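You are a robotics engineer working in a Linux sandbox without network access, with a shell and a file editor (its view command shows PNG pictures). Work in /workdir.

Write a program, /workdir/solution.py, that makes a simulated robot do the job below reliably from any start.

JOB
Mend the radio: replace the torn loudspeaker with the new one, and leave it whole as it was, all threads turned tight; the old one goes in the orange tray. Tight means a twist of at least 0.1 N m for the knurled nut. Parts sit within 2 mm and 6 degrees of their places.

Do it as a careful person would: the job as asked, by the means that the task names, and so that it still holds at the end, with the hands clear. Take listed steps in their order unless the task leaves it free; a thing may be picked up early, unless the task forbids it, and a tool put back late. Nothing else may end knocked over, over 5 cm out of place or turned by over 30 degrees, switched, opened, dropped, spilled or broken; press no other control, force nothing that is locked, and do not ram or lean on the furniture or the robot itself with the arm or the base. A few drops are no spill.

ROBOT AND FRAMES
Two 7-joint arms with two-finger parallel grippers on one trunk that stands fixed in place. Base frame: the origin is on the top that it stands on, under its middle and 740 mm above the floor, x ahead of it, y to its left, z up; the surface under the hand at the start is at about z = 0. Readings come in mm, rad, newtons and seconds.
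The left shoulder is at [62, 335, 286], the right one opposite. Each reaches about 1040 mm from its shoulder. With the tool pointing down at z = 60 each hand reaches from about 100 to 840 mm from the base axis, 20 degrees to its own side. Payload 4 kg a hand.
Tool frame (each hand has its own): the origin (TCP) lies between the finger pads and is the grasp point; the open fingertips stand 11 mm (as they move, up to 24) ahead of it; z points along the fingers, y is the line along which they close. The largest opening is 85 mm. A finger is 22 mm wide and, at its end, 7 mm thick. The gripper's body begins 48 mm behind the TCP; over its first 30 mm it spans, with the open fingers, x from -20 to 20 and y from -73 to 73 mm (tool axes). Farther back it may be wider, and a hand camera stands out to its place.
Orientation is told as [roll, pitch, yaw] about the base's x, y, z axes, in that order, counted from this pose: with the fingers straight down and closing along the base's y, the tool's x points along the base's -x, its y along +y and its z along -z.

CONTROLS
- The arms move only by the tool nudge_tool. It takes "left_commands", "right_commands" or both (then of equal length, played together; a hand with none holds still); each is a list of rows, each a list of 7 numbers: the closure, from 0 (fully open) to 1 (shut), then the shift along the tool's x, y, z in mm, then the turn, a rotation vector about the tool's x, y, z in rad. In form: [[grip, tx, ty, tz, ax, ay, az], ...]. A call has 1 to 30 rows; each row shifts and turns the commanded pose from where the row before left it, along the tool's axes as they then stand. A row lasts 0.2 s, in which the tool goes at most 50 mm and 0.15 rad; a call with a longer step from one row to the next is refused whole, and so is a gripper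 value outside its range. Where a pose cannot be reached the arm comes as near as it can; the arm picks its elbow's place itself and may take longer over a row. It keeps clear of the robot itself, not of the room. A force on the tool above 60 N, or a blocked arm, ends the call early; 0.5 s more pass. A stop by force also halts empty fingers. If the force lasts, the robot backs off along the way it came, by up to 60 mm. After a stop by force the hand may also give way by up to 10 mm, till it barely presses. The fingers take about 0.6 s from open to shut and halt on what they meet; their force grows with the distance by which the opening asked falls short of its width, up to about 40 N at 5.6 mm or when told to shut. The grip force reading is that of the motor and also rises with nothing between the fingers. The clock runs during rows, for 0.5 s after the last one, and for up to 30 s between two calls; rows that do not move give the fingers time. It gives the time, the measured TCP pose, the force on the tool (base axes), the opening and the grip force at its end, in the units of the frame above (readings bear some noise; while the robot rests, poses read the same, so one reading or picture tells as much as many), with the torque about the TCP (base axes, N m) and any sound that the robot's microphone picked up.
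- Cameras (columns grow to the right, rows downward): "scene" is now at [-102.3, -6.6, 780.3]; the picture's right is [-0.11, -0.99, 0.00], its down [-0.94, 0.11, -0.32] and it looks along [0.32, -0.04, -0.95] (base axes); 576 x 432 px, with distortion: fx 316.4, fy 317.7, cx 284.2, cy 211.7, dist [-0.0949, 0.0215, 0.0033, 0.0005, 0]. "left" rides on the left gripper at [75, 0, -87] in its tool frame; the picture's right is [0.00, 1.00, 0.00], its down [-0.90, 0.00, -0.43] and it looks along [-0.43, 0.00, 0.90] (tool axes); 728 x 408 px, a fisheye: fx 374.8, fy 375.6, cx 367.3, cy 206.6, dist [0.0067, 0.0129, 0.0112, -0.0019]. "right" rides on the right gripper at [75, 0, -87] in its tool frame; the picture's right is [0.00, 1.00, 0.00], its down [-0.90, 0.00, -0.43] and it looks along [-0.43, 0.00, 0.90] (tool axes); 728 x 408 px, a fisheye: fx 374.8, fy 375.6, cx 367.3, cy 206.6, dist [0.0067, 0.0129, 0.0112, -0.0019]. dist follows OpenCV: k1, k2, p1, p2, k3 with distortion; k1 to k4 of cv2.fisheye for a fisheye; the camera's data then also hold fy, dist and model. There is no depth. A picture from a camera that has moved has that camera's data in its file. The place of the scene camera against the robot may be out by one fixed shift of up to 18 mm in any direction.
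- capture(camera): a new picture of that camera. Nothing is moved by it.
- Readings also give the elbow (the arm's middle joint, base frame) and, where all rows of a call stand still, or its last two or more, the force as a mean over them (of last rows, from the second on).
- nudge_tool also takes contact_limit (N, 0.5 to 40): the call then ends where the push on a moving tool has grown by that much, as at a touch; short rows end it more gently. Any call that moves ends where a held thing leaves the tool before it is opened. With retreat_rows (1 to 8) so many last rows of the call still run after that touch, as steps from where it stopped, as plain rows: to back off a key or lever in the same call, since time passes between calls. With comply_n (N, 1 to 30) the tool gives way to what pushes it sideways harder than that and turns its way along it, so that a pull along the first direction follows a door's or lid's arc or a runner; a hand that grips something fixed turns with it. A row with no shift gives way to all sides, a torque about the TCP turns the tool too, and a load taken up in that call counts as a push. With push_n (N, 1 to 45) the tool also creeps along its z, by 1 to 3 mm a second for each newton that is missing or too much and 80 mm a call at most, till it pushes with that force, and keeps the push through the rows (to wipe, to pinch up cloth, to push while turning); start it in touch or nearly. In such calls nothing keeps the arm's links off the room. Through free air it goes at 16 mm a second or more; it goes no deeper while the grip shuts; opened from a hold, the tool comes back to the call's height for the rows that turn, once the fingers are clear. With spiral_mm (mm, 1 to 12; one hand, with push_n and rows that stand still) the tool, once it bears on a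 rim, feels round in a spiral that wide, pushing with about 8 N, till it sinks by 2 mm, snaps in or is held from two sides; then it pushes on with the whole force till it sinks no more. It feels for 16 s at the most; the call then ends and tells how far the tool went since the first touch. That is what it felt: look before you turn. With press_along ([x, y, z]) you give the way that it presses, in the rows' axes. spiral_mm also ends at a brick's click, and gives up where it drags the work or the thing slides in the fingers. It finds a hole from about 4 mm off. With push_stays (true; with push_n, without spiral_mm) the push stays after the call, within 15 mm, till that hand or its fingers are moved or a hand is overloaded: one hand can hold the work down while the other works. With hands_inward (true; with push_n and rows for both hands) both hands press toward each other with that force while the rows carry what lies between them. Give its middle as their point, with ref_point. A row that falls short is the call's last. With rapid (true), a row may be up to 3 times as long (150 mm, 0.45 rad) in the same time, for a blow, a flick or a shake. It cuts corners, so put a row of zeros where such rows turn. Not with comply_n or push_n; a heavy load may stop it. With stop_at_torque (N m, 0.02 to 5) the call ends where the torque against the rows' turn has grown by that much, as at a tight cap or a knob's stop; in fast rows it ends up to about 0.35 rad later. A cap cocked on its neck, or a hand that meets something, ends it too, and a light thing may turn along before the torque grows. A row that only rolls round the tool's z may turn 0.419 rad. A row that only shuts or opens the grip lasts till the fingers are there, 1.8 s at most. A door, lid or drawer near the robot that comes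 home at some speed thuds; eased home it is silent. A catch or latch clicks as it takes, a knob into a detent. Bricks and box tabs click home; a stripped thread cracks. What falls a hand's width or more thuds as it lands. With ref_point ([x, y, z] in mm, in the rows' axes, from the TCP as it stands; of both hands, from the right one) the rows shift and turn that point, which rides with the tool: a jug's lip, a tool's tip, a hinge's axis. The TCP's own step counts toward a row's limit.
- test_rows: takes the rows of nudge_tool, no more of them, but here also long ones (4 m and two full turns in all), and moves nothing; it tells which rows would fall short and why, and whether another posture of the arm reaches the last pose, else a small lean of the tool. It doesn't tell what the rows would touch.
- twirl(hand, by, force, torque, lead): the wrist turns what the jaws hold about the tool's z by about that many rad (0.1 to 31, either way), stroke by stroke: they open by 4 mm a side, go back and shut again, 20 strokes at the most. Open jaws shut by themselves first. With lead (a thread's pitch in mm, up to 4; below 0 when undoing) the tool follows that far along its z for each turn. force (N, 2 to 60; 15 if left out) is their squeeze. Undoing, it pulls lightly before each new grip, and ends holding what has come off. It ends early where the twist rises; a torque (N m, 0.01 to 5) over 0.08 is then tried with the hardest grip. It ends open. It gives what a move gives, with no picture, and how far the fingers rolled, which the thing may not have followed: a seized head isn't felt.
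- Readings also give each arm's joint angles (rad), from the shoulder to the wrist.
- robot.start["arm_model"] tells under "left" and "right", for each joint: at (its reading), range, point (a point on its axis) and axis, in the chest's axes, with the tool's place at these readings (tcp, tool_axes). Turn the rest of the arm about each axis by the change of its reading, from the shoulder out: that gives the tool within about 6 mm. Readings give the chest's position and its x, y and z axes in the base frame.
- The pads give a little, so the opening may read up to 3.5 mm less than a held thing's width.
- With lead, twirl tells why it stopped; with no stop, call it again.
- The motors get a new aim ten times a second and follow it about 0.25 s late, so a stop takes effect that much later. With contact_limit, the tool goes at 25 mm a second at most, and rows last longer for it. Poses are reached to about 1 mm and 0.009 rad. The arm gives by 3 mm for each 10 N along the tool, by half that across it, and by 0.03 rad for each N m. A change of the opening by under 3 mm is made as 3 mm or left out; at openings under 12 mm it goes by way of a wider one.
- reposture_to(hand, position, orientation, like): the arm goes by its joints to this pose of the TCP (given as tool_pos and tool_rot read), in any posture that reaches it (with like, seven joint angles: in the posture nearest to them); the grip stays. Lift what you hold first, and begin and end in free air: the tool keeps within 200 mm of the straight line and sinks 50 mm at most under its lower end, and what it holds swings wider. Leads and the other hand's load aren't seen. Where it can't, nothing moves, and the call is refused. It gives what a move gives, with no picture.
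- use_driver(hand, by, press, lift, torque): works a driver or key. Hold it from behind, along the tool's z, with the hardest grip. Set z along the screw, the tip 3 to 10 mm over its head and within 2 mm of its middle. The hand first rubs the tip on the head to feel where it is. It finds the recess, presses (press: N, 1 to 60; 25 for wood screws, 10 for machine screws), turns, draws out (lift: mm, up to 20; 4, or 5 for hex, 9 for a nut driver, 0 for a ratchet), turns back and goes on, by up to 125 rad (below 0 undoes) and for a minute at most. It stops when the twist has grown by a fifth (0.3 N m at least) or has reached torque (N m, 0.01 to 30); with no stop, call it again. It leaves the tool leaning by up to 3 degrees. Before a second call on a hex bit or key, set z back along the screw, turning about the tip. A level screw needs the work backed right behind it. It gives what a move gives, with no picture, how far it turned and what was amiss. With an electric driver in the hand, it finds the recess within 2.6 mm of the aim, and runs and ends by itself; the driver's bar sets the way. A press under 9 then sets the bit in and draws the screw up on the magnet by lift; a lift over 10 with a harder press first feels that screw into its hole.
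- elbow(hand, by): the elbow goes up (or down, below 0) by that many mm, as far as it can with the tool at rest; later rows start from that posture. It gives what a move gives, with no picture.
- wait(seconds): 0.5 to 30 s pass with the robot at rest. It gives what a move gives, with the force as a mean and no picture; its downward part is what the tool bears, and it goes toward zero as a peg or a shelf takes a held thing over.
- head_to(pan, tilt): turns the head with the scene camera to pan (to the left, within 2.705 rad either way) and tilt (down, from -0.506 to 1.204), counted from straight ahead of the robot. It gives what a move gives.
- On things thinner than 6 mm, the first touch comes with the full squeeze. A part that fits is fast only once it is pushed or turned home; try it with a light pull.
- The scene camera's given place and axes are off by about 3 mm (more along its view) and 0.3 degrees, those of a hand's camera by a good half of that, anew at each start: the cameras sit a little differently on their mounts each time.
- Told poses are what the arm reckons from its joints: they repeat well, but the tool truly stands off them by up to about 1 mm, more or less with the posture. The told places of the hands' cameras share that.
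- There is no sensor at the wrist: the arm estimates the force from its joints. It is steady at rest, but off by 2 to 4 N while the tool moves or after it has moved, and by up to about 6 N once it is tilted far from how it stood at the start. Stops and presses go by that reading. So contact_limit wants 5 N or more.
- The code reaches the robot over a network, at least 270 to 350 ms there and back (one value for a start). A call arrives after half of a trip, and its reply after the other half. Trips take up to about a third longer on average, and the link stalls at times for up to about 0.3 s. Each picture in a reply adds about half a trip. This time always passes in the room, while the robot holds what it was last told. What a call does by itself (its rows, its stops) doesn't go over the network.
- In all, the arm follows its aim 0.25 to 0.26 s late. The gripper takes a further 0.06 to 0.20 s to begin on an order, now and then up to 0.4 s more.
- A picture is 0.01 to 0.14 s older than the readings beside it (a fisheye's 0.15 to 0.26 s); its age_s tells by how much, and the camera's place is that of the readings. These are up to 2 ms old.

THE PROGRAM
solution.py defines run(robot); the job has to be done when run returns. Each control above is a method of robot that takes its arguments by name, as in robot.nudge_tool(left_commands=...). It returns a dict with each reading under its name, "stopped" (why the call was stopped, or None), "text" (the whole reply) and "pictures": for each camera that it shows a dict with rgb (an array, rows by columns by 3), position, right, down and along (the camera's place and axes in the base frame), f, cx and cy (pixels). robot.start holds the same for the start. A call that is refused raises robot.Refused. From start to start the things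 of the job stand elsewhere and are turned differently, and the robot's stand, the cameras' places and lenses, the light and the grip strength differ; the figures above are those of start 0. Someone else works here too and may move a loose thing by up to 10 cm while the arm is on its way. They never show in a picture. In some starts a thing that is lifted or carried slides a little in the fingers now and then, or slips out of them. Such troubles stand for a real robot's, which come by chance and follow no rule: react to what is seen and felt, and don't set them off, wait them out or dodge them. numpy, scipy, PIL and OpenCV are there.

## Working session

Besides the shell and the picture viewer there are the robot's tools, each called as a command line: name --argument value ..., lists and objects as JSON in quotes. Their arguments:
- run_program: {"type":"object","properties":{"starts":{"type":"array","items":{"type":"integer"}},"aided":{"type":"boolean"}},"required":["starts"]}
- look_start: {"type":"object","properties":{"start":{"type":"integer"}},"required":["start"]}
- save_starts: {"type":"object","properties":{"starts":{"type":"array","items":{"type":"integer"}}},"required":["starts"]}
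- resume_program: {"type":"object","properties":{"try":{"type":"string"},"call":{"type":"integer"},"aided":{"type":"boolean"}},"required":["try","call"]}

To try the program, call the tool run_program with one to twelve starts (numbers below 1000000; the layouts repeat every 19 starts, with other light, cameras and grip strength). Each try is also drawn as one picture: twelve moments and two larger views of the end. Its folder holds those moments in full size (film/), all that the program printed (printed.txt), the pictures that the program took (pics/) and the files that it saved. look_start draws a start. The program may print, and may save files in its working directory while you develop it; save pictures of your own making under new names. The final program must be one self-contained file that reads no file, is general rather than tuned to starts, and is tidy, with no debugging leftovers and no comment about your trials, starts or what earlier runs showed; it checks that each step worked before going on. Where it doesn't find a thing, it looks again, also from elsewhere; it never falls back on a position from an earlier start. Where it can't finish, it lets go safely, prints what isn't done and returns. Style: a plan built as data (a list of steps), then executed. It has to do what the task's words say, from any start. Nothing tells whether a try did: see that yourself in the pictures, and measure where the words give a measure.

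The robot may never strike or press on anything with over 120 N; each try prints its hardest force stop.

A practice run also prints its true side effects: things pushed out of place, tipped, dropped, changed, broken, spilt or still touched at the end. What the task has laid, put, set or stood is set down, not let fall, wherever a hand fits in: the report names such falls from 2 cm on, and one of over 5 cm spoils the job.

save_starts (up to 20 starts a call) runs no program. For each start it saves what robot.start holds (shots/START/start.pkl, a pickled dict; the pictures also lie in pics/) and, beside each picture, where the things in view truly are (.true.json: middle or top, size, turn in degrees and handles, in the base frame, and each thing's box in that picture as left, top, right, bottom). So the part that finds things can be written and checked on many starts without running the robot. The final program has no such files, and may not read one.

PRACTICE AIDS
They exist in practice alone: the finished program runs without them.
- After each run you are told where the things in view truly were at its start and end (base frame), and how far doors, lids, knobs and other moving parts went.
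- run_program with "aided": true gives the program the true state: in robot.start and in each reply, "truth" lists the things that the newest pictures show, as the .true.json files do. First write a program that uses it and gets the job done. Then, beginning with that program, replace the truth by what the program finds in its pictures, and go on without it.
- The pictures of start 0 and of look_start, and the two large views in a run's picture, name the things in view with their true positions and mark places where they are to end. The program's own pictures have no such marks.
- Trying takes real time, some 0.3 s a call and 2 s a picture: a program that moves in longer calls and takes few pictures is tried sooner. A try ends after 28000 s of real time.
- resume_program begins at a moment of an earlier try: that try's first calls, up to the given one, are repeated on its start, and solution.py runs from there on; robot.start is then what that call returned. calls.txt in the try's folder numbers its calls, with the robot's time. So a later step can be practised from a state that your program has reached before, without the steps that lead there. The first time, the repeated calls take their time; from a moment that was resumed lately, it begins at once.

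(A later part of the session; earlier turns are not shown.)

```bash
cd /workdir; cat src/f_*.py
```

```text
# ---------------------------------------------------------------- finding ways

REST_JOINTS = np.array([0.0, -0.03, 0.0, 1.53, 0.0, 1.65, 0.55])
REST_OPENING, LOOK_OPENING = 30.0, 70.0
JOINT_ROOM = np.array([0.25, 0.2, 0.25, 0.05, 0.25, 0.15, 0.25])
SPARE = 3.0          # mm that a choice keeps in hand for what a closer look may change
HAND_MARGIN, LINK_MARGIN = 6.0, 10.0
PRESS_RISE = 38.0
SWING_HEIGHTS = (240.0, 170.0, 320.0, 400.0)
YAW_STEP = math.pi / 12


@dataclass(frozen=True, eq=False)
class Stance:
    """How an arm stands."""
    arm: Arm
    pose: np.ndarray
    joints: np.ndarray
    body: np.ndarray     # spheres of the hand and of what it holds, in the tool's frame

    def spheres(self, link_margin=0.0):
        links = link_spheres(self.arm.forward(self.joints)[0][None])[0]
        return np.vstack([carried(self.body, self.pose[None])[0], links + (0, 0, 0, link_margin)])


class Space:
    """What an arm has to keep clear of. Slack is the gap to each kind of obstacle less its margin."""

    def __init__(self, world, other, without=(), spare=0.0):
        self.solids, self.leaflet = world.solids(without), world.places.get(LEAFLET)
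        self.other, self.spare = other.spheres(LINK_MARGIN), spare
        self.far_wall = max([470.0] + [place[0] + 200 for place in world.places.values()])

    def slack(self, spheres):
        x, y, _, radius = np.moveaxis(spheres, -1, 0)
        walls = np.min([self.far_wall - x, x + 190, 425 - np.abs(y)], 0) - radius
        leaflet = np.full(len(x), np.inf) if self.leaflet is None else gap_to_leaflet(spheres, self.leaflet)
        return np.c_[gap_to_spheres(spheres, MAST) - 14, gap_to_spheres(spheres, self.other) - HAND_MARGIN,
                     leaflet - 12, walls.min(1)] - self.spare

    def arm_slack(self, frames):
        return self.slack(link_spheres(frames)) - (0, LINK_MARGIN, 0, 0)

    def hand_slack(self, body, poses):
        spheres = carried(body, np.asarray(poses))
        low = gap_to_boxes(spheres, self.solids) - 3, gap_to_boxes(spheres, STAND) - 5
        return np.c_[self.slack(spheres), np.transpose(low) - self.spare]

    def lets_swing(self, start, goal):
        """Whether the arm can go by its joints from one stance to the other."""
        points, _, tcps, axes = zip(*map(start.arm.forward, np.linspace(start.joints, goal.joints, 20)))
        slack = np.c_[self.hand_slack(start.body, list(map(pose_from, tcps, axes))), self.arm_slack(np.array(points))]
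        return bool(np.all(slack >= np.minimum(slack[[0, -1]].min(0) - 8, (30, 30, 30, -5, 30, 30, 20, 20, 30, -5))))


def along(start, corners, step, turn):
    """Poses along the straight legs from the start through the corners, leg by leg."""
    return [between(a, b, step, turn) for a, b in zip([start, *corners], corners)]


def detours(start, goal):
    """Lists of corners that lead from the start to the goal, the quickest first."""
    def over(pose, rise):
        return [backed(pose, min(rise, 60)) + (0, 0, max(rise - 60, 0), 0, 0, 0)] if 0 < rise < 440 - pose[2] else []

    def effort(corners):
        legs = np.abs(np.diff([start, *corners], axis=0))
        return np.sum(np.maximum(np.linalg.norm(legs[:, :3], axis=1), 200 * legs[:, 3:].sum(1)) + 40)

    rises, random = (0, 25, 55, 100, 170, 260), np.random.default_rng(0)
    ways = [over(start, a) + over(goal, b) + [goal] for a in rises for b in rises]
    for _ in range(240):
        middle = (start + goal) / 2
        middle[:2] += random.normal(0, 70, 2)
        middle[2] = np.clip(min(start[2], goal[2]) + random.uniform(-90, 260), min(start[2], goal[2]), 430)
        turn = [np.r_[middle[:3], end[3:]] for end in (start, goal)]
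        ways.append(over(start, random.choice(rises[:4])) + [[middle], turn, turn[:1], turn[1:]][random.integers(4)]
                    + over(goal, random.choice(rises[:4])) + [goal])
    return sorted({np.array(way).tobytes(): way for way in ways}.values(), key=effort)


def route(stance, goal, space, then=(), room=JOINT_ROOM):
    """Corners of a free way to the goal from which the arm can go on as told, and its stance there."""
    arm, start = stance.arm, stance.pose
    ends = space.hand_slack(stance.body, [start, goal])
    if ends[1].min() < -SPARE - 1:
        return None
    hand_need = np.minimum(ends.min(0), (1, 1, 3, 0, 5, 3)) - 1
    arm_need = np.minimum(space.arm_slack(arm.forward(stance.joints)[0][None])[0], 0) - 1
    room = np.minimum(room, arm.room(stance.joints) - 0.02)
    known, tries = {}, 0

    def clear(a, b):
        key = a.tobytes() + b.tobytes()
        if key not in known:
            known[key] = all(np.all(space.hand_slack(stance.body, between(a, b, step, step / 120)) >= hand_need)
                             for step in (50, 10))
        return known[key]

    for corners in detours(start, goal):
        if all(clear(a, b) for a, b in zip([start, *corners], corners)):
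            legs = along(start, [*corners, *then], 40, 0.2)
            followed = arm.follow(stance.joints, np.vstack(legs), room)
            if followed and np.all(space.arm_slack(followed[1]) >= arm_need):
                arrival = sum(len(leg) for leg in legs[:len(corners)]) - 1
                return corners, replace(stance, pose=goal, joints=followed[0][arrival])
            tries += 1
            if tries > 25:
                break
    return None


def way_to_swing(stance, rest, space):
    """Corners of a way up to where the arm can go on by its joints to its rest."""
    inward = rest.pose - (30, 40 * SIDE[stance.arm.hand], 0, 0, 0, 0) - stance.pose
    for turned, z, share in itertools.product((0.0, 0.5, 1.0), SWING_HEIGHTS, (0.0, 0.25, 0.6, 1.0)):
        x, y, _, yaw = (stance.pose + inward * (share, share, 0, turned, 0, 0))[:4]
        way = route(stance, pose_of((x, y), max(stance.pose[2] + 5, z), yaw), space, (), 0.6 * JOINT_ROOM)
        if way and space.lets_swing(way[1], rest):
            return way[0]
    return None


@dataclass(frozen=True, eq=False)
class Site:
    """How a hand comes down on a thing's place."""
    hand: str
    hold: Hold
    low: np.ndarray
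    high: np.ndarray     # where the empty hand comes and goes
    lifted: np.ndarray   # where the loaded hand comes and goes
    cost: float


@dataclass(frozen=True, eq=False)
class Station:
    """How one hand works at a shaft, between two yaws, while the other holds the radio down."""
    hand: str
    yaws: tuple
    press: np.ndarray


def hover_rise(world, place):
    return KNOB_TOP + 7 - place[2] if world.bearer(place) is RADIO else 40.0


def first(option):
    return option[0]


def tightness(slack):
    return 1.5 * max(0.0, 12.0 - slack)


class Planner:
    """Chooses hands, grips and places, with the idle arm at its rest."""

    def __init__(self, arms):
        self.arms, self.rests, self.postures = arms, {}, {}
        for hand, arm in arms.items():
            pose = pose_of((360, 320 * SIDE[hand]), 420, 2.62 * SIDE[hand])
            joints = arm.follow(REST_JOINTS, [pose] * 3, 0.0)[0][-1]
            self.rests[hand] = Stance(arm, pose, joints, hand_spheres(REST_OPENING))

    def space(self, world, hand, without=(), spare=SPARE):
        return Space(world, self.rests[OTHER[hand]], without, spare)

    def posture(self, hand, pose, body, space):
        """The stance in which the arm would come to the pose from its rest, if it can stand so."""
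        arm, rest, key = self.arms[hand], self.rests[hand], (hand, *np.round(pose / (3, 3, 3, 0.03, 0.03, 0.03)))
        if key not in self.postures:
            way = np.vstack(along(rest.pose, [at_height(pose, max(pose[2], 260)), pose], 80, 0.4))
            self.postures[key] = arm.follow(rest.joints, way, -np.inf)
        if self.postures[key]:
            joints, frames = self.postures[key]
            if np.all(arm.room(joints[-1]) > 1.3 * JOINT_ROOM) and space.arm_slack(frames[-1:]).min() > 0:
                return Stance(arm, pose, joints[-1], body)
        return None

    def sites(self, world, hand, hold, place, yaws, room=0.0, spare=SPARE, taking=False):
        """The ways to hold the thing at the place with one of these yaws and that much room round it."""
        bearer = world.bearer(place)
        seated = bearer is RADIO and not hold.thing.tip and math.dist(place[:2], world.seat(hold.thing)[:2]) < 8
        if not len(yaws) or (hold.tilt and seated):
            return []
        space = self.space(world, hand, (hold.thing, bearer), spare)
        if bearer is RADIO and not seated:
            space.solids += world.shafts()
        body, rise = hold.empty() if taking else hold.body(), hover_rise(world, place)
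        lows = np.array([hold.pose(place, yaw) for yaw in yaws])
        lift = 4.0 if hold.thing is RADIO else rise
        slacks = np.min([space.hand_slack(body if up <= lift else hold.empty(), backed(lows, up)).min(1)
                         for up in {0, lift, rise / 2, rise}], 0)
        if room:
            load = carried(hold.spheres(), lows)
            gaps = [gap_to_boxes(load, space.solids + STAND), gap_to_leaflet(load, space.leaflet),
                    (load[..., 0] - load[..., 3]).min(1) - world.span[0],
                    world.span[1] - (load[..., 0] + load[..., 3]).max(1)]
            slacks[np.min(gaps, 0) < room] = -1
        sites = []
        for low, slack in zip(lows, slacks):
            stance = slack >= 0 and self.posture(hand, low, body, space)
            if stance:
                strain = 40 * np.maximum(0, 3 * JOINT_ROOM - stance.arm.room(stance.joints)).sum()
                sites.append(Site(hand, hold, low, backed(low, rise), backed(low, lift), tightness(slack) + strain))
        return sites

    def yaws(self, world, hand, thing, place, turn=None):
        """The yaws with which the thing can be held at the place, given its turn in the hand."""
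        if turn is not None and thing.keyed:
            return self.arms[hand].yaws(place, place[3] + turn, 2 * math.pi)
        across = thing.period or (world.bearer(place) is RADIO and not thing.end)
        return self.arms[hand].yaws(place, place[3], math.pi if across else YAW_STEP)

    def spots(self, world, hand, hold, near):
        """Sites for setting the held thing aside on the table, spot by spot, the best first."""
        grid = np.array([(x, y, 8.0, hold.thing.width / 2) for x in np.arange(*world.span, 15.0)
                         for y in np.arange(-300.0, 301, 15)])[:, None]
        gaps = np.minimum(gap_to_boxes(grid, world.solids([hold.thing]) + STAND),
                          gap_to_leaflet(grid, world.places[LEAFLET]))
        x, y = grid[:, 0, 0], grid[:, 0, 1]
        shoulder = self.arms[hand].shoulder
        behind = in_frame_of(world.places[LEAFLET], grid[:, 0])[:, 1]
        drawbacks = [5 * (36 - gaps), 190 - np.hypot(x, y), np.abs(y) - 220, 2 * (behind + 30)]
        costs = np.hypot(x - near[0], y - near[1]) / 2 + np.maximum(0, drawbacks).sum(0)
        usable = (gaps > 18) & (np.hypot(x - shoulder[0], y - shoulder[1]) > 235)
        for i in sorted(np.flatnonzero(usable), key=lambda i: costs[i]):
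            place = np.array([x[i], y[i], 0.0, 0.0])
            yaws = self.arms[hand].yaws(place, 0.0, YAW_STEP * (1 if hold.thing.period else 2))
            sites = [site for site in self.sites(world, hand, hold, place, yaws, 18.0) if site.cost < tightness(3)]
            if sites:
                yield sites

    def drops(self, world, hand, hold, place, spare=SPARE):
        yaws = self.yaws(world, hand, hold.thing, place, hold.turn)
        return self.sites(world, hand, hold, place, yaws, spare=spare)

    def picks(self, world, hand, hold):
        place = world.place(hold.thing)
        yaws = self.yaws(world, hand, hold.thing, place, hold.turn if hold.thing.tip else None)
        sites = self.sites(world, hand, hold, place, yaws, taking=True)
        return [replace(site, hold=replace(hold, turn=site.low[3] - place[3])) for site in sites]

    def delivery(self, world, stance, sites, spare=SPARE):
        """The best of the sites to which the loaded hand can go from the stance."""
        space, room = self.space(world, stance.arm.hand, spare=spare), JOINT_ROOM * (1 if spare else 0.6)
        sites = sorted(sites, key=lambda site: site.cost + 3 * abs(site.low[3] - stance.pose[3]))
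        return next((site for site in sites[:6] if route(stance, site.lifted, space, [site.low], room)), None)

    def carry(self, world, holds, targets, hands=HANDS):
        """Sites for taking a thing and for leaving it; targets(hand, hold) gives the choice of the latter."""
        for hold in holds:
            options = []
            for hand in hands:
                drops, own = None, []
                for pick in self.picks(world, hand, hold):
                    if drops is None or hold.thing.keyed:
                        drops = targets(hand, pick.hold)
                    if drops:
                        ways = [drop.cost + 3 * abs(drop.low[3] - pick.low[3])
                                + math.dist(drop.low[:2], pick.low[:2]) / 20 for drop in drops]
                        own.append((pick.cost + min(ways), pick, drops))
                options += sorted(own, key=first)[:5]
            for _, pick, drops in sorted(options, key=first):
                empty = replace(self.rests[pick.hand], body=hold.empty())
                way = route(empty, pick.high, self.space(world, pick.hand), [pick.low])
                if way:
                    joints = way[1].arm.follow(way[1].joints, [pick.lifted] * 2, -np.inf)[0][-1]
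                    loaded = Stance(way[1].arm, pick.lifted, joints, hold.body())
                    drop = self.delivery(world.lifting(hold.thing), loaded, drops)
                    if drop:
                        return pick, drop
        return None

    def carry_to(self, world, holds, place, hands=HANDS):
        lifted = world.lifting(holds[0].thing)
        return self.carry(world, holds, lambda hand, hold: self.drops(lifted, hand, hold, place), hands)

    def carry_aside(self, world, holds):
        thing = holds[0].thing
        near = world.places[thing] if thing in world.places else world.seat(thing)
        lifted = world.lifting(thing)
        return self.carry(world, holds, lambda hand, hold: next(self.spots(lifted, hand, hold.righted(), near), []))

    def relay(self, world, holds, place):
        """A carry to a spot on the table from which another grip takes the thing on to the place."""
        def spots(hand, hold):
            return next((sites for sites in itertools.islice(self.spots(world, hand, hold, place), 10)
                         if self.carry_to(world.setting(hold.thing, hold.place(sites[0].low)), holds, place)), [])
        return self.carry(world, holds, spots)

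    def lookouts(self, world, hand, xy, z, spare=SPARE):
        """Poses over that point that the open hand can take, by rising yaw."""
        space, body = self.space(world, hand, spare=spare), hand_spheres(LOOK_OPENING)
        poses = [pose_of(xy, z, yaw) for yaw in self.arms[hand].yaws(xy, 0.0, 2 * YAW_STEP)]
        slacks = space.hand_slack(body, poses).min(1)
        return [pose for pose, slack in zip(poses, slacks) if slack >= 0 and self.posture(hand, pose, body, space)]

    def viewpoints(self, world, xy, handy=None, past=()):
        """Hands and poses for looking at that point from a safe height, each unlike those before it and the past ones."""
        options = []
        for hand, dx, dy in itertools.product(HANDS, (-60, 0, 60), (-60, 0, 60)):
            for pose in self.lookouts(world, hand, xy + (dx, dy), 165.0, 15.0):
                aim, eye = pose[:2] + 35 * heading(pose[3]), [*(pose[:2] - 75 * heading(pose[3])), pose[2] + 87]
                blocked = gap_to_boxes(rod(eye, (*xy, 20), 25)[None], STAND)[0] < 0
                turn = abs(pose[3] - self.rests[hand].pose[3])
                options.append((math.dist(aim, xy) + 100 * blocked + 5 * turn - 40 * (hand == handy), hand, pose))
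        chosen = []
        for _, hand, pose in sorted(options, key=first):
            if all(abs(wrap(pose[3] - other[3])) > 1.2 or math.dist(pose[:2], other[:2]) > 100
                   for _, other in (*past, *chosen)):
                chosen.append((hand, pose))
        return chosen[:5]

    def presses(self, world, hand, end):
        """Poses in which the shut fingers can hold the radio down beyond its middle, with their costs."""
        radio, body = world.places[RADIO], hand_spheres(0.0)
        away = radio[3] + (math.pi if end > 0 else 0)
        poses, costs = [], []
        for out, aside in ((34, 0), (42, 0), (34, 13), (34, -13), (44, 13), (44, -13)):
            tip = [*(radio[:2] + out * heading(away) + aside * heading(away + math.pi / 2)), PANEL_TOP]
            for lean, swing, yaw in itertools.product((0.1, 0.22, 0.34, 0.46, 0.58), (-0.7, 0.0, 0.7),
                                                      self.arms[hand].yaws(tip, away, 2 * YAW_STEP)):
                poses.append(pose_of(tip, PANEL_TOP, yaw, lean * heading(away + swing)))
                costs.append(25 * lean + abs(aside) / 4 + 3 * abs(swing))
        poses = np.array(poses)
        poses[:, :3] -= axes_of(poses)[:, :, 2] * tip_depth(0.0)
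        spheres = carried(body, poses)
        poses[:, 2] += PANEL_TOP - (spheres[..., 2] - spheres[..., 3]).min(1)
        space = self.space(world, hand, [RADIO])
        space.solids += solids_of(RADIO, radio)[1:]
        slacks = space.hand_slack(body, poses).min(1)
        return poses[slacks >= 0], [cost + tightness(slack) / 2 for cost, slack in zip(costs, slacks) if slack >= 0]

    def stations(self, world, end):
        """Stations for that shaft, the best first."""
        hold, seat, options = Hold.meant(NUTS[end]), world.seat(NUTS[end]), []
        for hand in (hand for hand in HANDS if SIDE[hand] * (seat[1] - world.places[RADIO][1]) > -15):
            sites = self.sites(world, hand, hold, seat, self.arms[hand].yaws(seat, seat[3], YAW_STEP))
            presses, costs = self.presses(world, OTHER[hand], end) if len(sites) > 6 else ((), ())
            if not len(presses):
                continue
            holders = carried(hand_spheres(0.0), presses)
            gaps = np.array([gap_to_spheres(holders, carried(hold.body(), site.low[None])[0]) for site in sites])
            for steps in (12, 9, 6):
                for i in range(len(sites) - steps):
                    window = sites[i:i + steps + 1]
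                    if window[-1].low[3] - window[0].low[3] < (steps + 0.5) * YAW_STEP:
                        own = max(site.cost for site in window) / 2 + (12 - steps)
                        slacks = gaps[i:i + steps + 1].min(0) - HAND_MARGIN - SPARE
                        options += [(own + costs[k] + tightness(slacks[k]) / 2, window, presses[k])
                                    for k in np.flatnonzero(slacks >= 0)]
        routed = 0
        for _, window, press in sorted(options, key=first):
            hand = window[0].hand
            holder = self.posture(OTHER[hand], press, hand_spheres(0.0), self.space(world, OTHER[hand], [RADIO]))
            if not holder:
                continue
            beside = Space(world, holder, [RADIO], SPARE)
            if all(self.posture(hand, site.low, hold.body(), beside) for site in window[::3]):
                station = Station(hand, (window[0].low[3], window[-1].low[3]), press)
                if self.can_man(world, station, window[0], window[-1].low):
                    yield station
                routed += 1
                if routed > 12:
                    return

    def can_man(self, world, station, site, last):
        """Whether both hands can come to the station from their rests."""
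        worker = replace(self.rests[station.hand], body=hand_spheres(36.0))
        way = route(worker, site.high, self.space(world, station.hand), [site.low, last])
        holder = replace(self.rests[OTHER[station.hand]], body=hand_spheres(0.0))
        return bool(way and route(holder, backed(station.press, PRESS_RISE), Space(world, way[1], spare=SPARE),
                                  [station.press]))

    def layout(self, world):
        """The world with spots booked for the large parts, if all can be done with the radio where it is."""
        if not any(self.drops(world, hand, Hold.meant(PANEL, turn=turn), world.seat(PANEL))
                   for hand in HANDS for turn in (0, math.pi)):
            return None
        stations = {}
        for end in SHAFTS:
            stations[end] = next(self.stations(world, end), None)
            if not stations[end]:
                return None
        for part in (part for part in (PANEL, RING) if part in world.fitted):
            carry = self.carry_aside(world, holds_for(part))
            if not carry:
                return None
            world = world.booking(part, carry[1].hold.place(carry[1].low))
        crowded = world
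        for part in (part for part in (*KNOBS.values(), *NUTS.values()) if part in world.fitted):
            sites = next(self.spots(crowded, stations[part.end].hand, Hold.meant(part), world.seat(part)), None)
            if not sites:
                return None
            crowded = crowded.booking(part, sites[0].hold.place(sites[0].low))
        return world

    def benches(self, world):
        """Free places for the radio, its own first and then those that lie best between the two arms."""
        home = world.places[RADIO]
        yield home
        places = np.array([(x, y, 0, home[3] + wrap(yaw - home[3], math.pi)) for x in np.arange(150.0, 300, 8)
                           for y in np.arange(-96.0, 97, 12) for yaw in math.pi / 2 + np.arange(-4, 5) * 0.2])
        hold = Hold.meant(RADIO)
        spheres = carried(hold.spheres(), np.array([hold.pose(place, place[3]) for place in places]))
        gaps = np.minimum(gap_to_boxes(spheres, world.solids([RADIO])),
                          np.min([gap_to_leaflet(spheres, world.places[LEAFLET]) - 12,
                                  world.span[1] + 8 - (spheres[..., 0] + spheres[..., 3]).max(1)], 0))
        costs = (np.hypot(places[:, 0] - 215, places[:, 1]) + 60 * np.abs(wrap(places[:, 3] - math.pi / 2, math.pi))
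                 + 3 * np.maximum(0, 22 - gaps))
        yield from places[[i for i in np.argsort(costs) if gaps[i] > 8][:150]]

    def bench(self, world):
        """Where to work on the radio."""
        return next((place for place in self.benches(world) if self.layout(world.setting(RADIO, place))
                     and (place is world.places[RADIO] or self.carry_to(world, holds_for(RADIO), place))), None)
```

```bash
cd /workdir; sed -n 1,350p src/h_*.py
```

```text
# ---------------------------------------------------------------- moving and looking

FAINT = 0.36         # the least score of a sighting that bears out what is expected
NEARLY = 7.0         # mm by which a thing may be off without the hand's way being planned anew
STRAY = 120.0        # mm by which a thing may have been moved or have rolled away
FOOTING = 7.0        # mm by which a thing that has slid in the fingers may touch down early
TABLE_MIDDLE = np.array([130.0, 0.0, 0.0, 0.0])


class Worker:
    """Moves the hands among the things, and keeps track of where these are."""

    def __init__(self, robot):
        self.rig = Rig(robot)
        self.planner = Planner(self.rig.arms)
        self.world = World({}, frozenset([PANEL, RING, OLD_SPEAKER, *KNOBS.values(), *NUTS.values()]))
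        self.lost = set()   # the things that are not where they were thought to be

    def try_travel(self, hand, goal, then=()):
        """Go to the goal if there is a free way, with the elbow lifted if need be; tells whether there was."""
        space = Space(self.world, self.rig.stance(OTHER[hand]))
        way = route(self.rig.stance(hand), goal, space, then, 0.6 * JOINT_ROOM)
        if not way and self.rig.lift_elbow(hand):
            way = route(self.rig.stance(hand), goal, space, then, 0.6 * JOINT_ROOM)
        if way:
            self.rig.move(hand, way[0])
        return bool(way)

    def travel(self, hand, goal, opening=None, then=()):
        if opening is not None:
            self.rig.openings[hand] = opening
        if not self.try_travel(hand, goal, then):
            raise Trouble(f"the {hand} hand finds no free way")

    def retire(self, hand):
        """Bring the hand up into free air, and from there by the joints to its rest."""
        rig, rest = self.rig, self.planner.rests[hand]
        if np.abs(rig.pose(hand) - rest.pose).max() < 3 and np.abs(rig.joints(hand) - rest.joints).max() < 0.4:
            return
        rig.openings[hand] = REST_OPENING
        space = Space(self.world, rig.stance(OTHER[hand]))
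        way = way_to_swing(rig.stance(hand), rest, space)
        if not way and rig.lift_elbow(hand):
            way = way_to_swing(rig.stance(hand), rest, space)
        if not way:
            raise Trouble(f"the {hand} hand finds no way to its rest")
        rig.move(hand, way)
        rig.reposture(hand, rest)

    def alone(self, hand, goal, opening, then=()):
        """Bring the empty hand to the goal with the other hand out of the way."""
        self.retire(OTHER[hand])
        self.rig.openings[hand] = opening
        if not self.try_travel(hand, goal, then):
            self.retire(hand)
            self.travel(hand, goal, opening, then)

    def unobstructed(self, view, thing, place):
        """The view without what is known to be something else than the thing at that place."""
        hulls = self.world.hulls((*SHAPES[thing], self.world.bearer(place)))
        hulls += [corners(solids_of(hold.thing, hold.place(self.rig.pose(hand)))[0])
                  for hand, hold in self.rig.holds.items() if hold]
        return view.hiding(hulls=hulls)

    def sight(self, view, thing, place):
        """Where the picture shows the thing, if it does; a faint match counts only right at the expected place."""
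        view, faint = self.unobstructed(view, thing, place), None
        for reach, twist, in_view in ((9.0, 0.1, 0.2), (30.0, 0.3, 0.35), (STRAY, math.pi, 0.5)):
            sighting = view.best_match(thing, self.world.outline(thing), place, reach, twist)
            expected = apart(thing, place, sighting.place) < 4.5 and sighting.seen > 0.2
            if sighting.score > thing.sure and (sighting.seen > in_view or expected):
                return sighting.place
            if sighting.score > FAINT and expected:
                faint = sighting.place
        return faint

    def see(self, view, thing):
        """Correct the thing's place from the picture; tells by how much, or None if it doesn't show."""
        before = self.world.place(thing)
        place = self.sight(view, thing, before)
        if place is None:
            self.lost.add(thing)
            return None
        self.lost.discard(thing)
        self.world = self.world.setting(thing, place)
        return apart(thing, before, place)

    def look(self, hand, thing, view=None):
        """See the thing, or the radio that it sits in, from where the hand is, else from higher up and turned."""
        thing = RADIO if thing in self.world.fitted else thing
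        start = self.rig.pose(hand)
        change = self.see(view or self.rig.view(hand), thing)
        for rise, turn in ((45, 0), (90, 1.3), (90, -1.3)):
            if change is None and self.try_travel(hand, start + (0, 0, rise, turn, 0, 0)):
                change = self.see(self.rig.view(hand), thing)
        if change is None:
            raise Trouble(f"the {thing.name} is not to be seen where it was")
        if change < NEARLY and self.rig.pose(hand)[2] > start[2] + 10:
            self.travel(hand, start)
        return change

    def take_stock(self, view, site):
        """Check on the things that someone may have moved to the site; tells whether any had been moved."""
        own, before = site.hold.thing, self.world
        shares = {thing: self.unobstructed(view, thing, place).fit(before.outline(thing), place).seen
                  for thing, place in before.unbooked().places.items()
                  if thing not in (LEAFLET, *SHAPES[own]) and before.bearer(place) is None
                  and math.dist(place[:2], site.low[:2]) < STRAY + (thing.length + own.length) / 2}
        for thing in sorted(shares, key=shares.get, reverse=True):
            known = before.places[thing]
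            place = self.sight(view, thing, known)
            if place is None and shares[thing] > 0.8 and math.dist(known[:2], view.origin[:2]) < 0.8 * view.origin[2]:
                self.lost.add(thing)
            elif place is not None and apart(thing, place, known) > (3 if thing is TRAY else 2) * NEARLY:
                self.world = self.world.setting(thing, place)
                self.lost.discard(thing)
        return self.world is not before

    def views(self, xy, count, handy=None, past=()):
        """Pictures of that point from up to so many sides, each with the hand and the pose that it is taken from."""
        for hand, pose in self.planner.viewpoints(self.world, xy, handy, past)[:count]:
            with contextlib.suppress(Trouble):
                self.alone(hand, pose, LOOK_OPENING)
                yield self.rig.view(hand), hand, pose

    def suspects(self, view, thing, xy):
        """Sightings round that point of the thing in any way that it may have come to rest, the best first."""
        world, found, upright = self.world, [], SHAPES[thing][0]
        floors = [(xy, 0.0)]
        if thing.seat:
            floors += [(place[:2], world.floor(place)) for place in (world.places[RADIO], world.places[TRAY])
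                       if math.dist(place[:2], xy) < 1.5 * STRAY]
            seat = world.landing(upright)
            if math.dist(seat[:2], world.places[thing][:2]) < 30:
                clear = self.unobstructed(view, upright, seat)
                found.append((upright, clear.best_match(upright, upright.outline, seat, 5.0, 0.1)))
        for shape, (middle, z) in itertools.product(SHAPES[thing], floors):
            guess = np.array([*middle, z, 0.0])
            clear = self.unobstructed(view, thing, guess).hiding(hulls=map(corners, world.shafts() if z else ()))
            sighting = clear.best_match(shape, world.outline(shape), guess, STRAY, math.pi)
            if not thing.seat or world.floor(sighting.place) == z:
                found.append((shape, sighting))
        return sorted(((shape, sighting) for shape, sighting in found if sighting.score > FAINT and sighting.seen > 0.4),
                      key=lambda suspect: -suspect[1].score)

    def search(self, thing):
        """Look for the thing round its last known place and then all over the table, till two views agree on it."""
        last, hand = self.world.place(thing)[:2], None
        table = [np.array([x, y]) for x in np.linspace(*self.world.span, 5)[1::2] for y in (-255, -85, 85, 255)]
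        for xy, count in [(last, 4), *((xy, 1) for xy in sorted(table, key=lambda xy: math.dist(xy, last)))]:
            for view, hand, pose in self.views(xy, count, hand):
                for shape, one in self.suspects(view, thing, xy)[:2]:
                    for again, *_ in self.views(one.place[:2], 1, hand, [(hand, pose)]):
                        other = self.unobstructed(again, shape, one.place).best_match(
                            shape, self.world.outline(shape), one.place, 9.0, 0.15)
                        if (other.score > FAINT and other.seen > 0.3 and one.score + other.score > 2 * shape.sure
                                and math.dist(one.place[:2], other.place[:2]) < NEARLY):
                            self.world = self.world.setting(shape, other.place)
                            return True
        return False

    def table_span(self, view, leaflet):
        """From which x to which the table reaches: from its open edge to the leaflet."""
        grid = np.stack(np.meshgrid(np.arange(-200, 600, 5.0), np.arange(-250, 250, 5.0), [0.0], indexing="ij"), -1)[:, :, 0]
        clear = view.shows(grid)
        table = clear & (view.sample(view.tinted(-0.12, 0.06).rgb, grid)[..., 0] > 150)
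        xs = grid[table.sum(1) > np.maximum(0.3 * clear.sum(1), 8), 0, 0]
        if not len(xs):
            raise Trouble("the table is not to be seen")
        return (xs.min() + 6, leaflet[0] + 40) if leaflet[0] > 0 else (leaflet[0] - 40, xs.max() - 6)

    def survey(self, things):
        """Find these things with the scene camera, turning the head for those that don't show."""
        for hand in HANDS:
            self.retire(hand)
        wanted = list(things)
        for pan in (0.0, 0.5, -0.5):
            self.rig.turn_head(pan)
            view = self.rig.view("scene")
            if LEAFLET not in self.world.places:
                leaflet = max((view.best_match(LEAFLET, LEAFLET.outline, np.array([x, 0, 0, yaw]), 220, 0.52)
                               for x, yaw in ((330, -math.pi / 2), (-150, math.pi / 2))),
                              key=lambda sighting: sighting.score * sighting.seen)
                if leaflet.score < 0.2:
                    continue
                self.world = replace(self.world.setting(LEAFLET, leaflet.place), span=self.table_span(view, leaflet.place))
            for thing in list(wanted):
                others = view.hiding(hulls=self.world.hulls(wanted))
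                sighting = others.best_match(thing, self.world.outline(thing), TABLE_MIDDLE, 340, math.pi)
                if sighting.score > (0.35 if thing.tint else 0.5) and sighting.seen > 0.4:
                    self.world = self.world.setting(thing, sighting.place)
                    wanted.remove(thing)
            if not wanted:
                return
        raise Trouble(f"the {wanted[0].name} is nowhere to be seen")

    # ------------------------------------------------------------ handling

    def grasp(self, hand, hold, yaw, place):
        """Go down round the thing at that place and shut the fingers on it."""
        rig, thing = self.rig, hold.thing
        low = hold.pose(place, yaw)
        flush = not hold.tilt and place[2] + thing.bite < self.world.lifting(thing).floor(place) - 0.5
        if (rig.descend(hand, low, 3.0 * flush) or 0) > (4.5 if flush else 2.0):
            raise Trouble(f"the fingers met something on their way round the {thing.name}")
        if flush:
            rig.openings[hand] = 0.0
            rig.push(hand, 4.0)
        rig.jaws(hand, 0.0)
        if abs(rig.width(hand) - thing.width) > 1.5:
            raise Trouble(f"the fingers missed the {thing.name}")
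        offset = in_frame_of(rig.pose(hand), place) * (1, 0, 1)
        return replace(hold, offset=offset, turn=hold.turn if thing.period else rig.pose(hand)[3] - place[3])

    def lift(self, hand, hold, z):
        """Raise the gripped thing, which has to come freely."""
        before, low = self.world, self.rig.pose(hand)
        slow = hold.thing.entry - hold.place(low)[2] if before.bearer(hold.place(low)) is RADIO else 0.0
        self.rig.holds[hand], self.world = hold, self.world.lifting(hold.thing)
        if not self.rig.draw_up(hand, z, max(slow, 4.0)):
            self.rig.holds[hand], self.world = None, before
            self.rig.move(hand, [low])
            raise Trouble(f"the {hold.thing.name} does not come free")
        self.rig.holds[hand] = hold.righted()

    def fetch(self, thing, plan):
        """Take the thing as plan() says, which is asked again if the thing has moved; gives the site for leaving it."""
        for _ in range(5):
            carry = plan()
            if not carry:
                raise Trouble(f"no hand can carry the {thing.name} from where it is")
            pick, drop = carry
            if thing.length > 50 and self.world.bearer(drop.hold.place(drop.low)) is None and any(
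                    self.take_stock(view, drop) for view, *_ in self.views(drop.low[:2], 1, pick.hand)):
                continue
            self.alone(pick.hand, pick.high, thing.width + thing.gape, [pick.low])
            view = self.rig.view(pick.hand)
            if self.look(pick.hand, thing, view) < NEARLY and (thing in self.world.fitted
                                                               or not self.take_stock(view, pick)):
                place, yaw = self.world.place(thing), pick.low[3]
                yaw += wrap(place[3] + pick.hold.turn - yaw) if thing.period else 0
                self.lift(pick.hand, self.grasp(pick.hand, pick.hold, yaw, place), pick.lifted[2])
                return drop
        raise Trouble(f"the {thing.name} does not stay in one place")

    def fetch_for(self, thing, target, hands=HANDS):
        """Take the thing so that it can go to target(), by way of the table if need be; gives the hand."""
        holds = holds_for(thing)
        if not self.planner.carry_to(self.world, holds, target(), hands):
            drop = self.fetch(thing, lambda: self.planner.relay(self.world, holds, target()))
            self.stow(drop.hand, drop.low)
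        return self.fetch(thing, lambda: self.planner.carry_to(self.world, holds, target(), hands)).hand

    def bring(self, hand, sites):
        """Carry the held thing to the best of these sites."""
        site = self.planner.delivery(self.world, self.rig.stance(hand), sites, spare=0.0)
        if not site and self.rig.lift_elbow(hand):
            site = self.planner.delivery(self.world, self.rig.stance(hand), sites, spare=0.0)
        if site:
            self.travel(hand, site.lifted, then=[site.low])
        return site

    def bring_over(self, hand, place):
        hold = self.rig.holds[hand]
        site = self.bring(hand, self.planner.drops(self.world, hand, hold, place, spare=0.0))
        if not site:
            raise Trouble(f"the {hand} hand cannot bring the {hold.thing.name} to its place")
        return site

    def lower(self, hand, place):
        """Lower the held thing till it stands; tells how far above the place that is."""
        hold = self.rig.holds[hand]
        touch = self.rig.descend(hand, hold.pose(place, self.rig.pose(hand)[3]), 8.0)
        return math.inf if touch is None else touch

    def leave(self, hand, place):
        """Let go of the thing, which stands at the height of that place, and rise."""
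        rig, hold = self.rig, self.rig.holds[hand]
        stood = hold.place(rig.pose(hand))
        stood[2] = place[2]
        rig.let_go(hand)
        self.world = self.world.setting(hold.thing, stood)
        rig.rise(hand, rig.pose(hand)[2] + hover_rise(self.world, place))

    def set_down(self, hand, place):
        if self.lower(hand, place) > 12:
            raise Trouble(f"the {self.rig.holds[hand].thing.name} finds no footing")
        self.leave(hand, place)

    def stow(self, hand, near):
        """Set the held thing aside on the table, at a spot that is seen and felt to be free."""
        rig, hold, tried = self.rig, self.rig.holds[hand], []
        for _ in range(5):
            spots = itertools.islice(self.planner.spots(self.world, hand, hold, near), 40)
            site = next(filter(None, (self.bring(hand, sites) for sites in spots
                                      if all(math.dist(sites[0].low[:2], xy) > 40 for xy in tried))), None)
            if not site:
                break
            if self.take_stock(rig.view(hand), site):
                continue
            if self.lower(hand, hold.place(site.low)) > FOOTING and tried:
                rig.push(hand, 14.0, 8)
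            if rig.pose(hand)[2] - site.low[2] < FOOTING:
                return self.leave(hand, hold.place(site.low))
            rig.rise(hand, max(site.lifted[2], rig.pose(hand)[2] + 4))
            tried.append(site.low[:2])
        raise Trouble(f"there is no room for the {hold.thing.name}")

    def put_aside(self, thing):
        drop = self.fetch(thing, lambda: self.planner.carry_aside(self.world, holds_for(thing)))
        self.stow(drop.hand, drop.low)

    def back_out(self, hand):
        """Lift the hand straight out from among the things."""
        rig = self.rig
        if not rig.holds[hand] and rig.openings[hand] == 0 and rig.width(hand) > 4:
            rig.let_go(hand)
        stance = rig.stance(hand)
        poses = np.array([backed(stance.pose, up) for up in np.arange(0, 200, 5.0)])
        spheres = carried(stance.body, poses)
        lowest = (spheres[..., 2] - spheres[..., 3]).min(1)
        free = (gap_to_boxes(spheres, self.world.solids()) > 6) & (lowest > 30)
        if not free[0] and not (rig.holds[hand] and rig.holds[hand].thing is RADIO):
            rig.rise(hand, poses[free.argmax() if free.any() else -1, 2])


# ---------------------------------------------------------------- the steps of the job

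NUT_OPENING = 28.0
NUT_TURNS = (THREAD_TOP - PANEL_TOP) / THREAD_PITCH
LOOSE_THINGS = (TRAY, RADIO, NEW_SPEAKER)


def roll(grip, angle):
    """Rows that turn the tool about its own axis; a positive angle tightens."""
    count = math.ceil(abs(angle) / 0.41)
    return [[grip, 0, 0, 0, 0, 0, angle / count]] * count


class Mender(Worker):
    """Each step may be begun again after a mishap, and goes on from what is already done."""

    def __init__(self, robot):
        super().__init__(robot)
        self.home = None    # where the radio stood, if it has been moved
        self.bench = None   # where it is worked on
        self.turns = dict.fromkeys(NUTS.values(), 0.0)   # by how many turns each nut has been undone
```

```bash
cd /workdir; sed -n 351,700p src/h_*.py
```

```text
    def clear_arms(self):
        for hand in HANDS:
            if self.rig.pose(hand)[2] < 370:
                self.rig.rise(hand, 380.0)
        for hand in sorted(HANDS, key=lambda hand: -SIDE[hand] * self.rig.pose(hand)[1]):
            self.retire(hand)

    def find_things(self):
        """Survey the table, and correct the scene camera's place by a closer look at the radio."""
        self.survey(LOOSE_THINGS)
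        rough = self.world.places[RADIO]
        if not self.search(RADIO) or apart(RADIO, rough, self.world.places[RADIO]) > 30:
            raise Trouble("the radio is not where the survey showed it")
        radio = self.world.places[RADIO]
        shift = (radio - rough) * (1, 1, 0, 0)
        self.rig.shifts["scene"] += shift[:3]
        places = {thing: place + shift for thing, place in self.world.places.items()}
        self.world = replace(self.world, places={**places, RADIO: radio}, span=tuple(self.world.span + shift[0]))

    def move_radio(self, place):
        hand = self.fetch(RADIO, lambda: self.planner.carry_to(self.world, holds_for(RADIO), place)).hand
        if self.home is None:
            self.home = self.rig.holds[hand].place(self.rig.pose(hand)) * (1, 1, 0, 1)
        self.bring_over(hand, place)
        self.set_down(hand, place)
        self.look(hand, RADIO)

    def make_room(self):
        """Have the radio where both hands can work on it, and book spots for its large parts."""
        self.world = self.world.unbooked()
        bench = self.planner.bench(self.world)
        if bench is None:
            raise Trouble("there is no place where both hands can work on the radio")
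        if bench is not self.world.places[RADIO]:
            self.move_radio(bench)
        planned = self.planner.layout(self.world.setting(RADIO, bench))
        self.bench = self.world.places[RADIO]
        self.world = (planned or self.world).setting(RADIO, self.bench)

    def calibrate(self, hand):
        """Find how the hand's camera is off its given place, from how the radio seems to move as the hand turns."""
        points = [self.world.seat(part) for part in (PANEL, *NUTS.values())]
        poses = max((self.planner.lookouts(self.world, hand, point, 108.0) for point in points),
                    key=lambda poses: min(len(poses), 7))
        if len(poses) < 4:
            raise Trouble(f"the {hand} hand cannot turn over the radio")
        spread = min((len(poses) - 1) // 2, 3)
        outline, shots = self.world.outline(RADIO), []
        self.rig.shifts[hand] = np.zeros(3)
        poses = poses[(len(poses) - 1) // 2 - spread::spread][:3]
        for pose in sorted(poses, key=lambda pose: -SIDE[hand] * pose[3]):
            self.alone(hand, pose, LOOK_OPENING)
            view = self.rig.view(hand)
            if self.see(view, RADIO) is None:
                raise Trouble("the radio is not to be seen where it was")
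            shots.append((view, axes_of(self.rig.pose(hand)), view.fit(outline, self.world.places[RADIO], give=7.0).place))
        z = np.mean([place[2] for _, _, place in shots])
        seen = np.array([view.fit(outline, (*place[:2], z, place[3])).place for view, _, place in shots])
        effect = np.vstack([np.c_[np.eye(2), -axes[:2, :2]] for _, axes, _ in shots])
        solution = np.linalg.lstsq(effect, seen[:, :2].ravel(), rcond=None)[0]
        if np.abs(effect @ solution - seen[:, :2].ravel()).max() > 1.5:
            raise Trouble("the views of the radio do not agree")
        self.rig.shifts[hand] = np.array([*solution[2:], z])
        self.world = self.world.setting(RADIO, (*solution[:2], 0.0, seen[:, 3].mean()))

    def ready_speaker(self):
        """Bring the new loudspeaker to where a hand can take it straight into the radio."""
        holds, seat = holds_for(NEW_SPEAKER), self.world.seat(NEW_SPEAKER)
        if not self.planner.carry_to(self.world, holds, seat):
            drop = self.fetch(NEW_SPEAKER, lambda: self.planner.relay(self.world, holds, seat))
            self.stow(drop.hand, drop.low)

    def station(self, end):
        station = next(self.planner.stations(self.world, end), None)
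        if not station:
            raise Trouble(f"the hands cannot both come to the {SHAFTS[end]} shaft")
        return station

    def man(self, part, share):
        """Bring one hand over the part's shaft, that far through its sweep, and hold the radio down with the other."""
        rig, hold = self.rig, Hold.meant(part)
        for _ in range(4):
            station, seat = self.station(part.end), self.world.seat(part)
            low = hold.pose(seat, np.interp(share, (0, 1), station.yaws))
            self.alone(station.hand, raised(low, hover_rise(self.world, seat)), part.width + part.gape,
                       [low, *(hold.pose(seat, yaw) for yaw in station.yaws)])
            if self.look(station.hand, RADIO) < 4:
                break
        else:
            raise Trouble("the radio does not stay in one place")
        holder = OTHER[station.hand]
        self.travel(holder, backed(station.press, PRESS_RISE), 0.0, [station.press])
        touch = rig.descend(holder, station.press, 6.0)
        if touch is None or touch > 3.5:
            raise Trouble("the holding hand did not find the panel")
        rig.play(holder, [raised(rig.pose(holder), -6.5)])
        return station.hand, low[3], station.yaws[1] - station.yaws[0]

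    def stop_holding(self, hand):
        self.rig.rise(hand, self.rig.pose(hand)[2] + PRESS_RISE + 6)
        self.retire(hand)

    def pull_off(self, knob):
        if knob in self.world.fitted:
            hand, yaw, _ = self.man(knob, 0.5)
            seat, z = self.world.seat(knob), self.rig.pose(hand)[2]
            self.lift(hand, self.grasp(hand, Hold.meant(knob), yaw, seat), z)
            self.stop_holding(OTHER[hand])
            self.stow(hand, seat)

    def go_round(self, hand, nut, yaw, z):
        """Put the open fingers round the nut that stands at height z, right about its shaft."""
        low = Hold.meant(nut).pose(np.r_[self.world.seat(nut)[:2], z, 0.0], yaw)
        self.rig.openings[hand] = NUT_OPENING
        if (self.rig.descend(hand, low) or 0) > 2:
            raise Trouble(f"the fingers met something on their way round the {nut.name}")
        self.rig.move(hand, [low])

    def wind(self, hand, nut, sweep, goal, press=0.0):
        """Turn the nut till it is undone by that many turns, in strokes: grip, turn, let go, turn back."""
        ajar, before = closure(NUT_OPENING), self.rig.pose(hand)
        down, up = ([[grip, 0, 0, way * press, 0, 0, 0]] * bool(press) for grip, way in ((1, 1), (ajar, -1)))
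        stroke = [[1, 0, 0, 0, 0, 0, 0], *down, *roll(1, sweep), [ajar, 0, 0, 0, 0, 0, 0], *up, *roll(ajar, -sweep)]
        while (count := min(math.ceil((self.turns[nut] - goal) * 2 * math.pi / sweep), 30 // len(stroke))) > 0:
            if self.rig.send(hand, stroke * count) or abs(self.rig.pose(hand)[3] - before[3]) > 0.1:
                raise Trouble(f"the hand was stopped while turning the {nut.name}")
            self.turns[nut] -= count * sweep / (2 * math.pi)

    def unscrew(self, nut):
        if nut in self.world.fitted:
            hand, yaw, sweep = self.man(nut, 0.0)
            seat, z = self.world.seat(nut), self.rig.pose(hand)[2]
            self.go_round(hand, nut, yaw, PANEL_TOP)
            self.turns[nut] = min(self.turns[nut], NUT_TURNS - 1)
            self.wind(hand, nut, -sweep, NUT_TURNS + 1.2)
            self.rig.rise(hand, self.rig.pose(hand)[2] + THREAD_TOP - PANEL_TOP + 1)
            self.lift(hand, self.grasp(hand, Hold.meant(nut), yaw, self.world.landing(nut)), z)
            self.stop_holding(OTHER[hand])
            self.stow(hand, seat)

    def take_out(self, part):
        """Lay a large part aside, clearing the spot that is booked for it if there is no other."""
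        if part in self.world.fitted:
            if part in self.world.places and not self.planner.carry_aside(self.world, holds_for(part)):
                spot = solids_of(part, self.world.places[part])
                for thing, place in self.world.unbooked().places.items():
                    if thing.seat and gap_to_boxes(np.array([[[*place[:3], thing.length / 2]]]), spot)[0] < 18:
                        self.put_aside(thing)
            self.put_aside(part)

    def tray_floor(self):
        return self.world.places[TRAY] + (0, 0, TRAY_FLOOR, 0)

    def discard(self, speaker):
        if self.world.discarded():
            return
        hand = self.fetch_for(speaker, self.tray_floor)
        for _ in range(3):
            self.bring_over(hand, self.tray_floor())
            if self.look(hand, TRAY) < NEARLY:
                return self.set_down(hand, self.tray_floor())
        raise Trouble("the tray does not stay in one place")

    def check_hold(self, hand, view):
        """Measure how the thing sits in the hand."""
        hold, pose = self.rig.holds[hand], self.rig.pose(hand)
        thing, meant = hold.thing, hold.place(pose)
        sighting = view.best_match(thing, thing.outline, meant, 6.0, 0.05)
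        if sighting.score < FAINT or apart(thing, meant, sighting.place) > (5 if thing.period else 3.5):
            raise Trouble(f"the {thing.name} has shifted in the fingers")
        self.rig.holds[hand] = hold.seen(sighting.place, pose)

    def put_in(self, part):
        if part in self.world.fitted:
            return
        rig = self.rig

        def seat():
            return self.world.landing(part)

        hands = HANDS
        if part is PANEL:
            carry = self.planner.carry_to(self.world, holds_for(part), seat())
            if carry:
                self.alone(carry[1].hand, carry[1].high, part.width + part.gape)
                self.look(carry[1].hand, RADIO)
                hands = [carry[1].hand]
        hand = self.fetch_for(part, seat, hands)
        for _ in range(3):
            site = self.bring_over(hand, seat())
            view = rig.view(hand)
            self.check_hold(hand, view)
            if part is not PANEL and self.look(hand, RADIO, view) > NEARLY:
                continue
            if self.insert(hand, seat()):
                rig.let_go(hand)
                self.world = self.world.fitting(part)
                rig.rise(hand, site.high[2])
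                return
            rig.rise(hand, site.high[2])
        raise Trouble(f"the {part.name} does not go into its seat")

    def insert(self, hand, seat):
        """Lower the held part into its seat; tells whether it went home."""
        rig, hold = self.rig, self.rig.holds[hand]
        part, start = hold.thing, rig.pose(hand)
        low = hold.pose(seat, start[3] + (wrap(seat[3] + hold.turn - start[3]) if part.keyed else 0))
        depth = part.entry - seat[2] + 3
        rig.move(hand, [at_height(low, start[2])])
        if rig.descend(hand, raised(low, depth)) is not None:
            return False
        touch = rig.descend(hand, low, 6.5, depth)
        if touch is None or touch > part.proud:
            return False
        if part in KNOBS.values():
            for force in (20.0, 30.0):
                rig.push(hand, force, 6)
                if rig.heard("snap"):
                    return True
            return False
        return True

    def slips(self, hand, nut, angle):
        """One stroke in which the fingers' width tells whether they ride over the corners of a tight nut."""
        rig, widths, ajar = self.rig, [], closure(NUT_OPENING)
        for rows in ([[1, 0, 0, 0, 0, 0, 0], *roll(1, angle - 0.6)], *[roll(1, 0.2)] * 3):
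            rig.send(hand, rows)
            widths.append(rig.width(hand))
        rig.send(hand, [[ajar, 0, 0, 0, 0, 0, 0], *roll(ajar, -angle)])
        if min(widths) < nut.width - 3:
            raise Trouble(f"the fingers have lost the {nut.name}")
        return max(widths) - min(widths) > 1.0

    def tighten(self, nut):
        rig = self.rig
        hand, yaw, sweep = self.man(nut, 1.0)
        z = rig.pose(hand)[2]
        self.go_round(hand, nut, yaw, PANEL_TOP)
        self.turns[nut] = min(self.turns[nut], NUT_TURNS)
        self.wind(hand, nut, sweep, NUT_TURNS - 2, press=0.8)
        self.wind(hand, nut, sweep, 0.0)
        slipped = 0
        for _ in range(16):
            slipped = slipped + 1 if self.slips(hand, nut, math.pi / 2) else 0
            if slipped == 2:
                break
        top = Hold.meant(nut).pose(self.world.seat(nut), yaw) + (0, 0, nut.height - nut.bite, 0, 0, 0)
        rig.rise(hand, top[2] + 9)
        rig.jaws(hand, 12.0)
        touch = rig.descend(hand, top, 4.0, 9.0)
        down = touch is not None and touch < 2
        rig.rise(hand, z)
        self.stop_holding(OTHER[hand])
        if slipped < 2 or not down:
            self.turns[nut] = 0.0 if down else 3.0
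            raise Trouble(f"the {nut.name} is not tight on the panel")

    def restore_radio(self):
        """Put the radio back where it stood, or as near to that as it can be set down."""
        self.bench = None
        here = self.world.places[RADIO]
        if self.home is not None and apart(RADIO, here, self.home) > 15:
            away = (here - self.home) * (1, 1, 0, 0) / max(math.dist(here[:2], self.home[:2]), 30.0)
            places = [self.home + away * short for short in (0, 10, 20, 30)]
            self.move_radio(next((place for place in places
                                  if self.planner.carry_to(self.world, holds_for(RADIO), place)), self.home))

    def finish(self):
        for hand in HANDS:
            self.retire(hand)

    def recover(self, trouble):
        """Come out of a mishap to a known state: hands empty and at rest, and all things found."""
        if isinstance(trouble, Slipped):
            self.world = self.world.setting(trouble.thing, trouble.place * (1, 1, 0, 1))
            self.lost.add(trouble.thing)
        self.let_go_safely()
        for thing in sorted(self.lost, key=lambda thing: -thing.length):
            if thing in self.world.places and not self.search(thing):
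                print(f"The {thing.name} is nowhere to be seen.")
        self.lost.clear()
        while strays := self.world.strays():
            self.put_aside(strays[0])
        if self.bench is not None and apart(RADIO, self.bench, self.world.places[RADIO]) > 20:
            self.make_room()

    def let_go_safely(self):
        for hand in HANDS:
            self.back_out(hand)
        for hand in sorted(HANDS, key=lambda hand: bool(self.rig.holds[hand])):
            if self.rig.holds[hand]:
                self.stow(hand, self.rig.pose(hand))
            self.retire(hand)


# ---------------------------------------------------------------- the plan

PLAN = [
    ("move the arms out of the way", Mender.clear_arms),
    ("find the radio, the tray and the new loudspeaker", Mender.find_things),
    ("set the radio where both hands can work on it", Mender.make_room),
    *[(f"true up the {hand} hand's camera", Mender.calibrate, hand) for hand in HANDS],
    ("bring the new loudspeaker within reach", Mender.ready_speaker),
    *[(f"pull off the {knob.name}", Mender.pull_off, knob) for knob in KNOBS.values()],
    *[(f"unscrew the {nut.name}", Mender.unscrew, nut) for nut in NUTS.values()],
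    ("lift off the front panel", Mender.take_out, PANEL),
    ("lift out the clamp ring with the grille", Mender.take_out, RING),
    ("lay the torn loudspeaker in the tray", Mender.discard, OLD_SPEAKER),
    ("seat the new loudspeaker", Mender.put_in, NEW_SPEAKER),
    ("put back the clamp ring with the grille", Mender.put_in, RING),
    ("put back the front panel", Mender.put_in, PANEL),
    *[step for nut in NUTS.values() for step in ((f"set the {nut.name} on its shaft", Mender.put_in, nut),
                                                 (f"turn the {nut.name} tight", Mender.tighten, nut))],
    *[(f"press on the {knob.name}", Mender.put_in, knob) for knob in KNOBS.values()],
    ("put the radio back in its place", Mender.restore_radio),
    ("take the hands clear", Mender.finish),
]
ATTEMPTS = 5


def carry_out(mender, robot, words, action, *things):
    trouble = None
    for _ in range(ATTEMPTS):
        try:
            if trouble or mender.lost:
                mender.recover(trouble)
            action(mender, *things)
            return True
        except (Trouble, robot.Refused) as error:
            print(f"While trying to {words}: {error}.")
            trouble = error
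    return False


def run(robot):
    mender = Mender(robot)
    for number, step in enumerate(PLAN):
        if not carry_out(mender, robot, *step):
            carry_out(mender, robot, "let go safely", Mender.let_go_safely)
            print("Not done: " + "; ".join(words for words, *_ in PLAN[number:]) + ".")
            return
    print("The radio is mended, and the torn loudspeaker is in the tray.")
```

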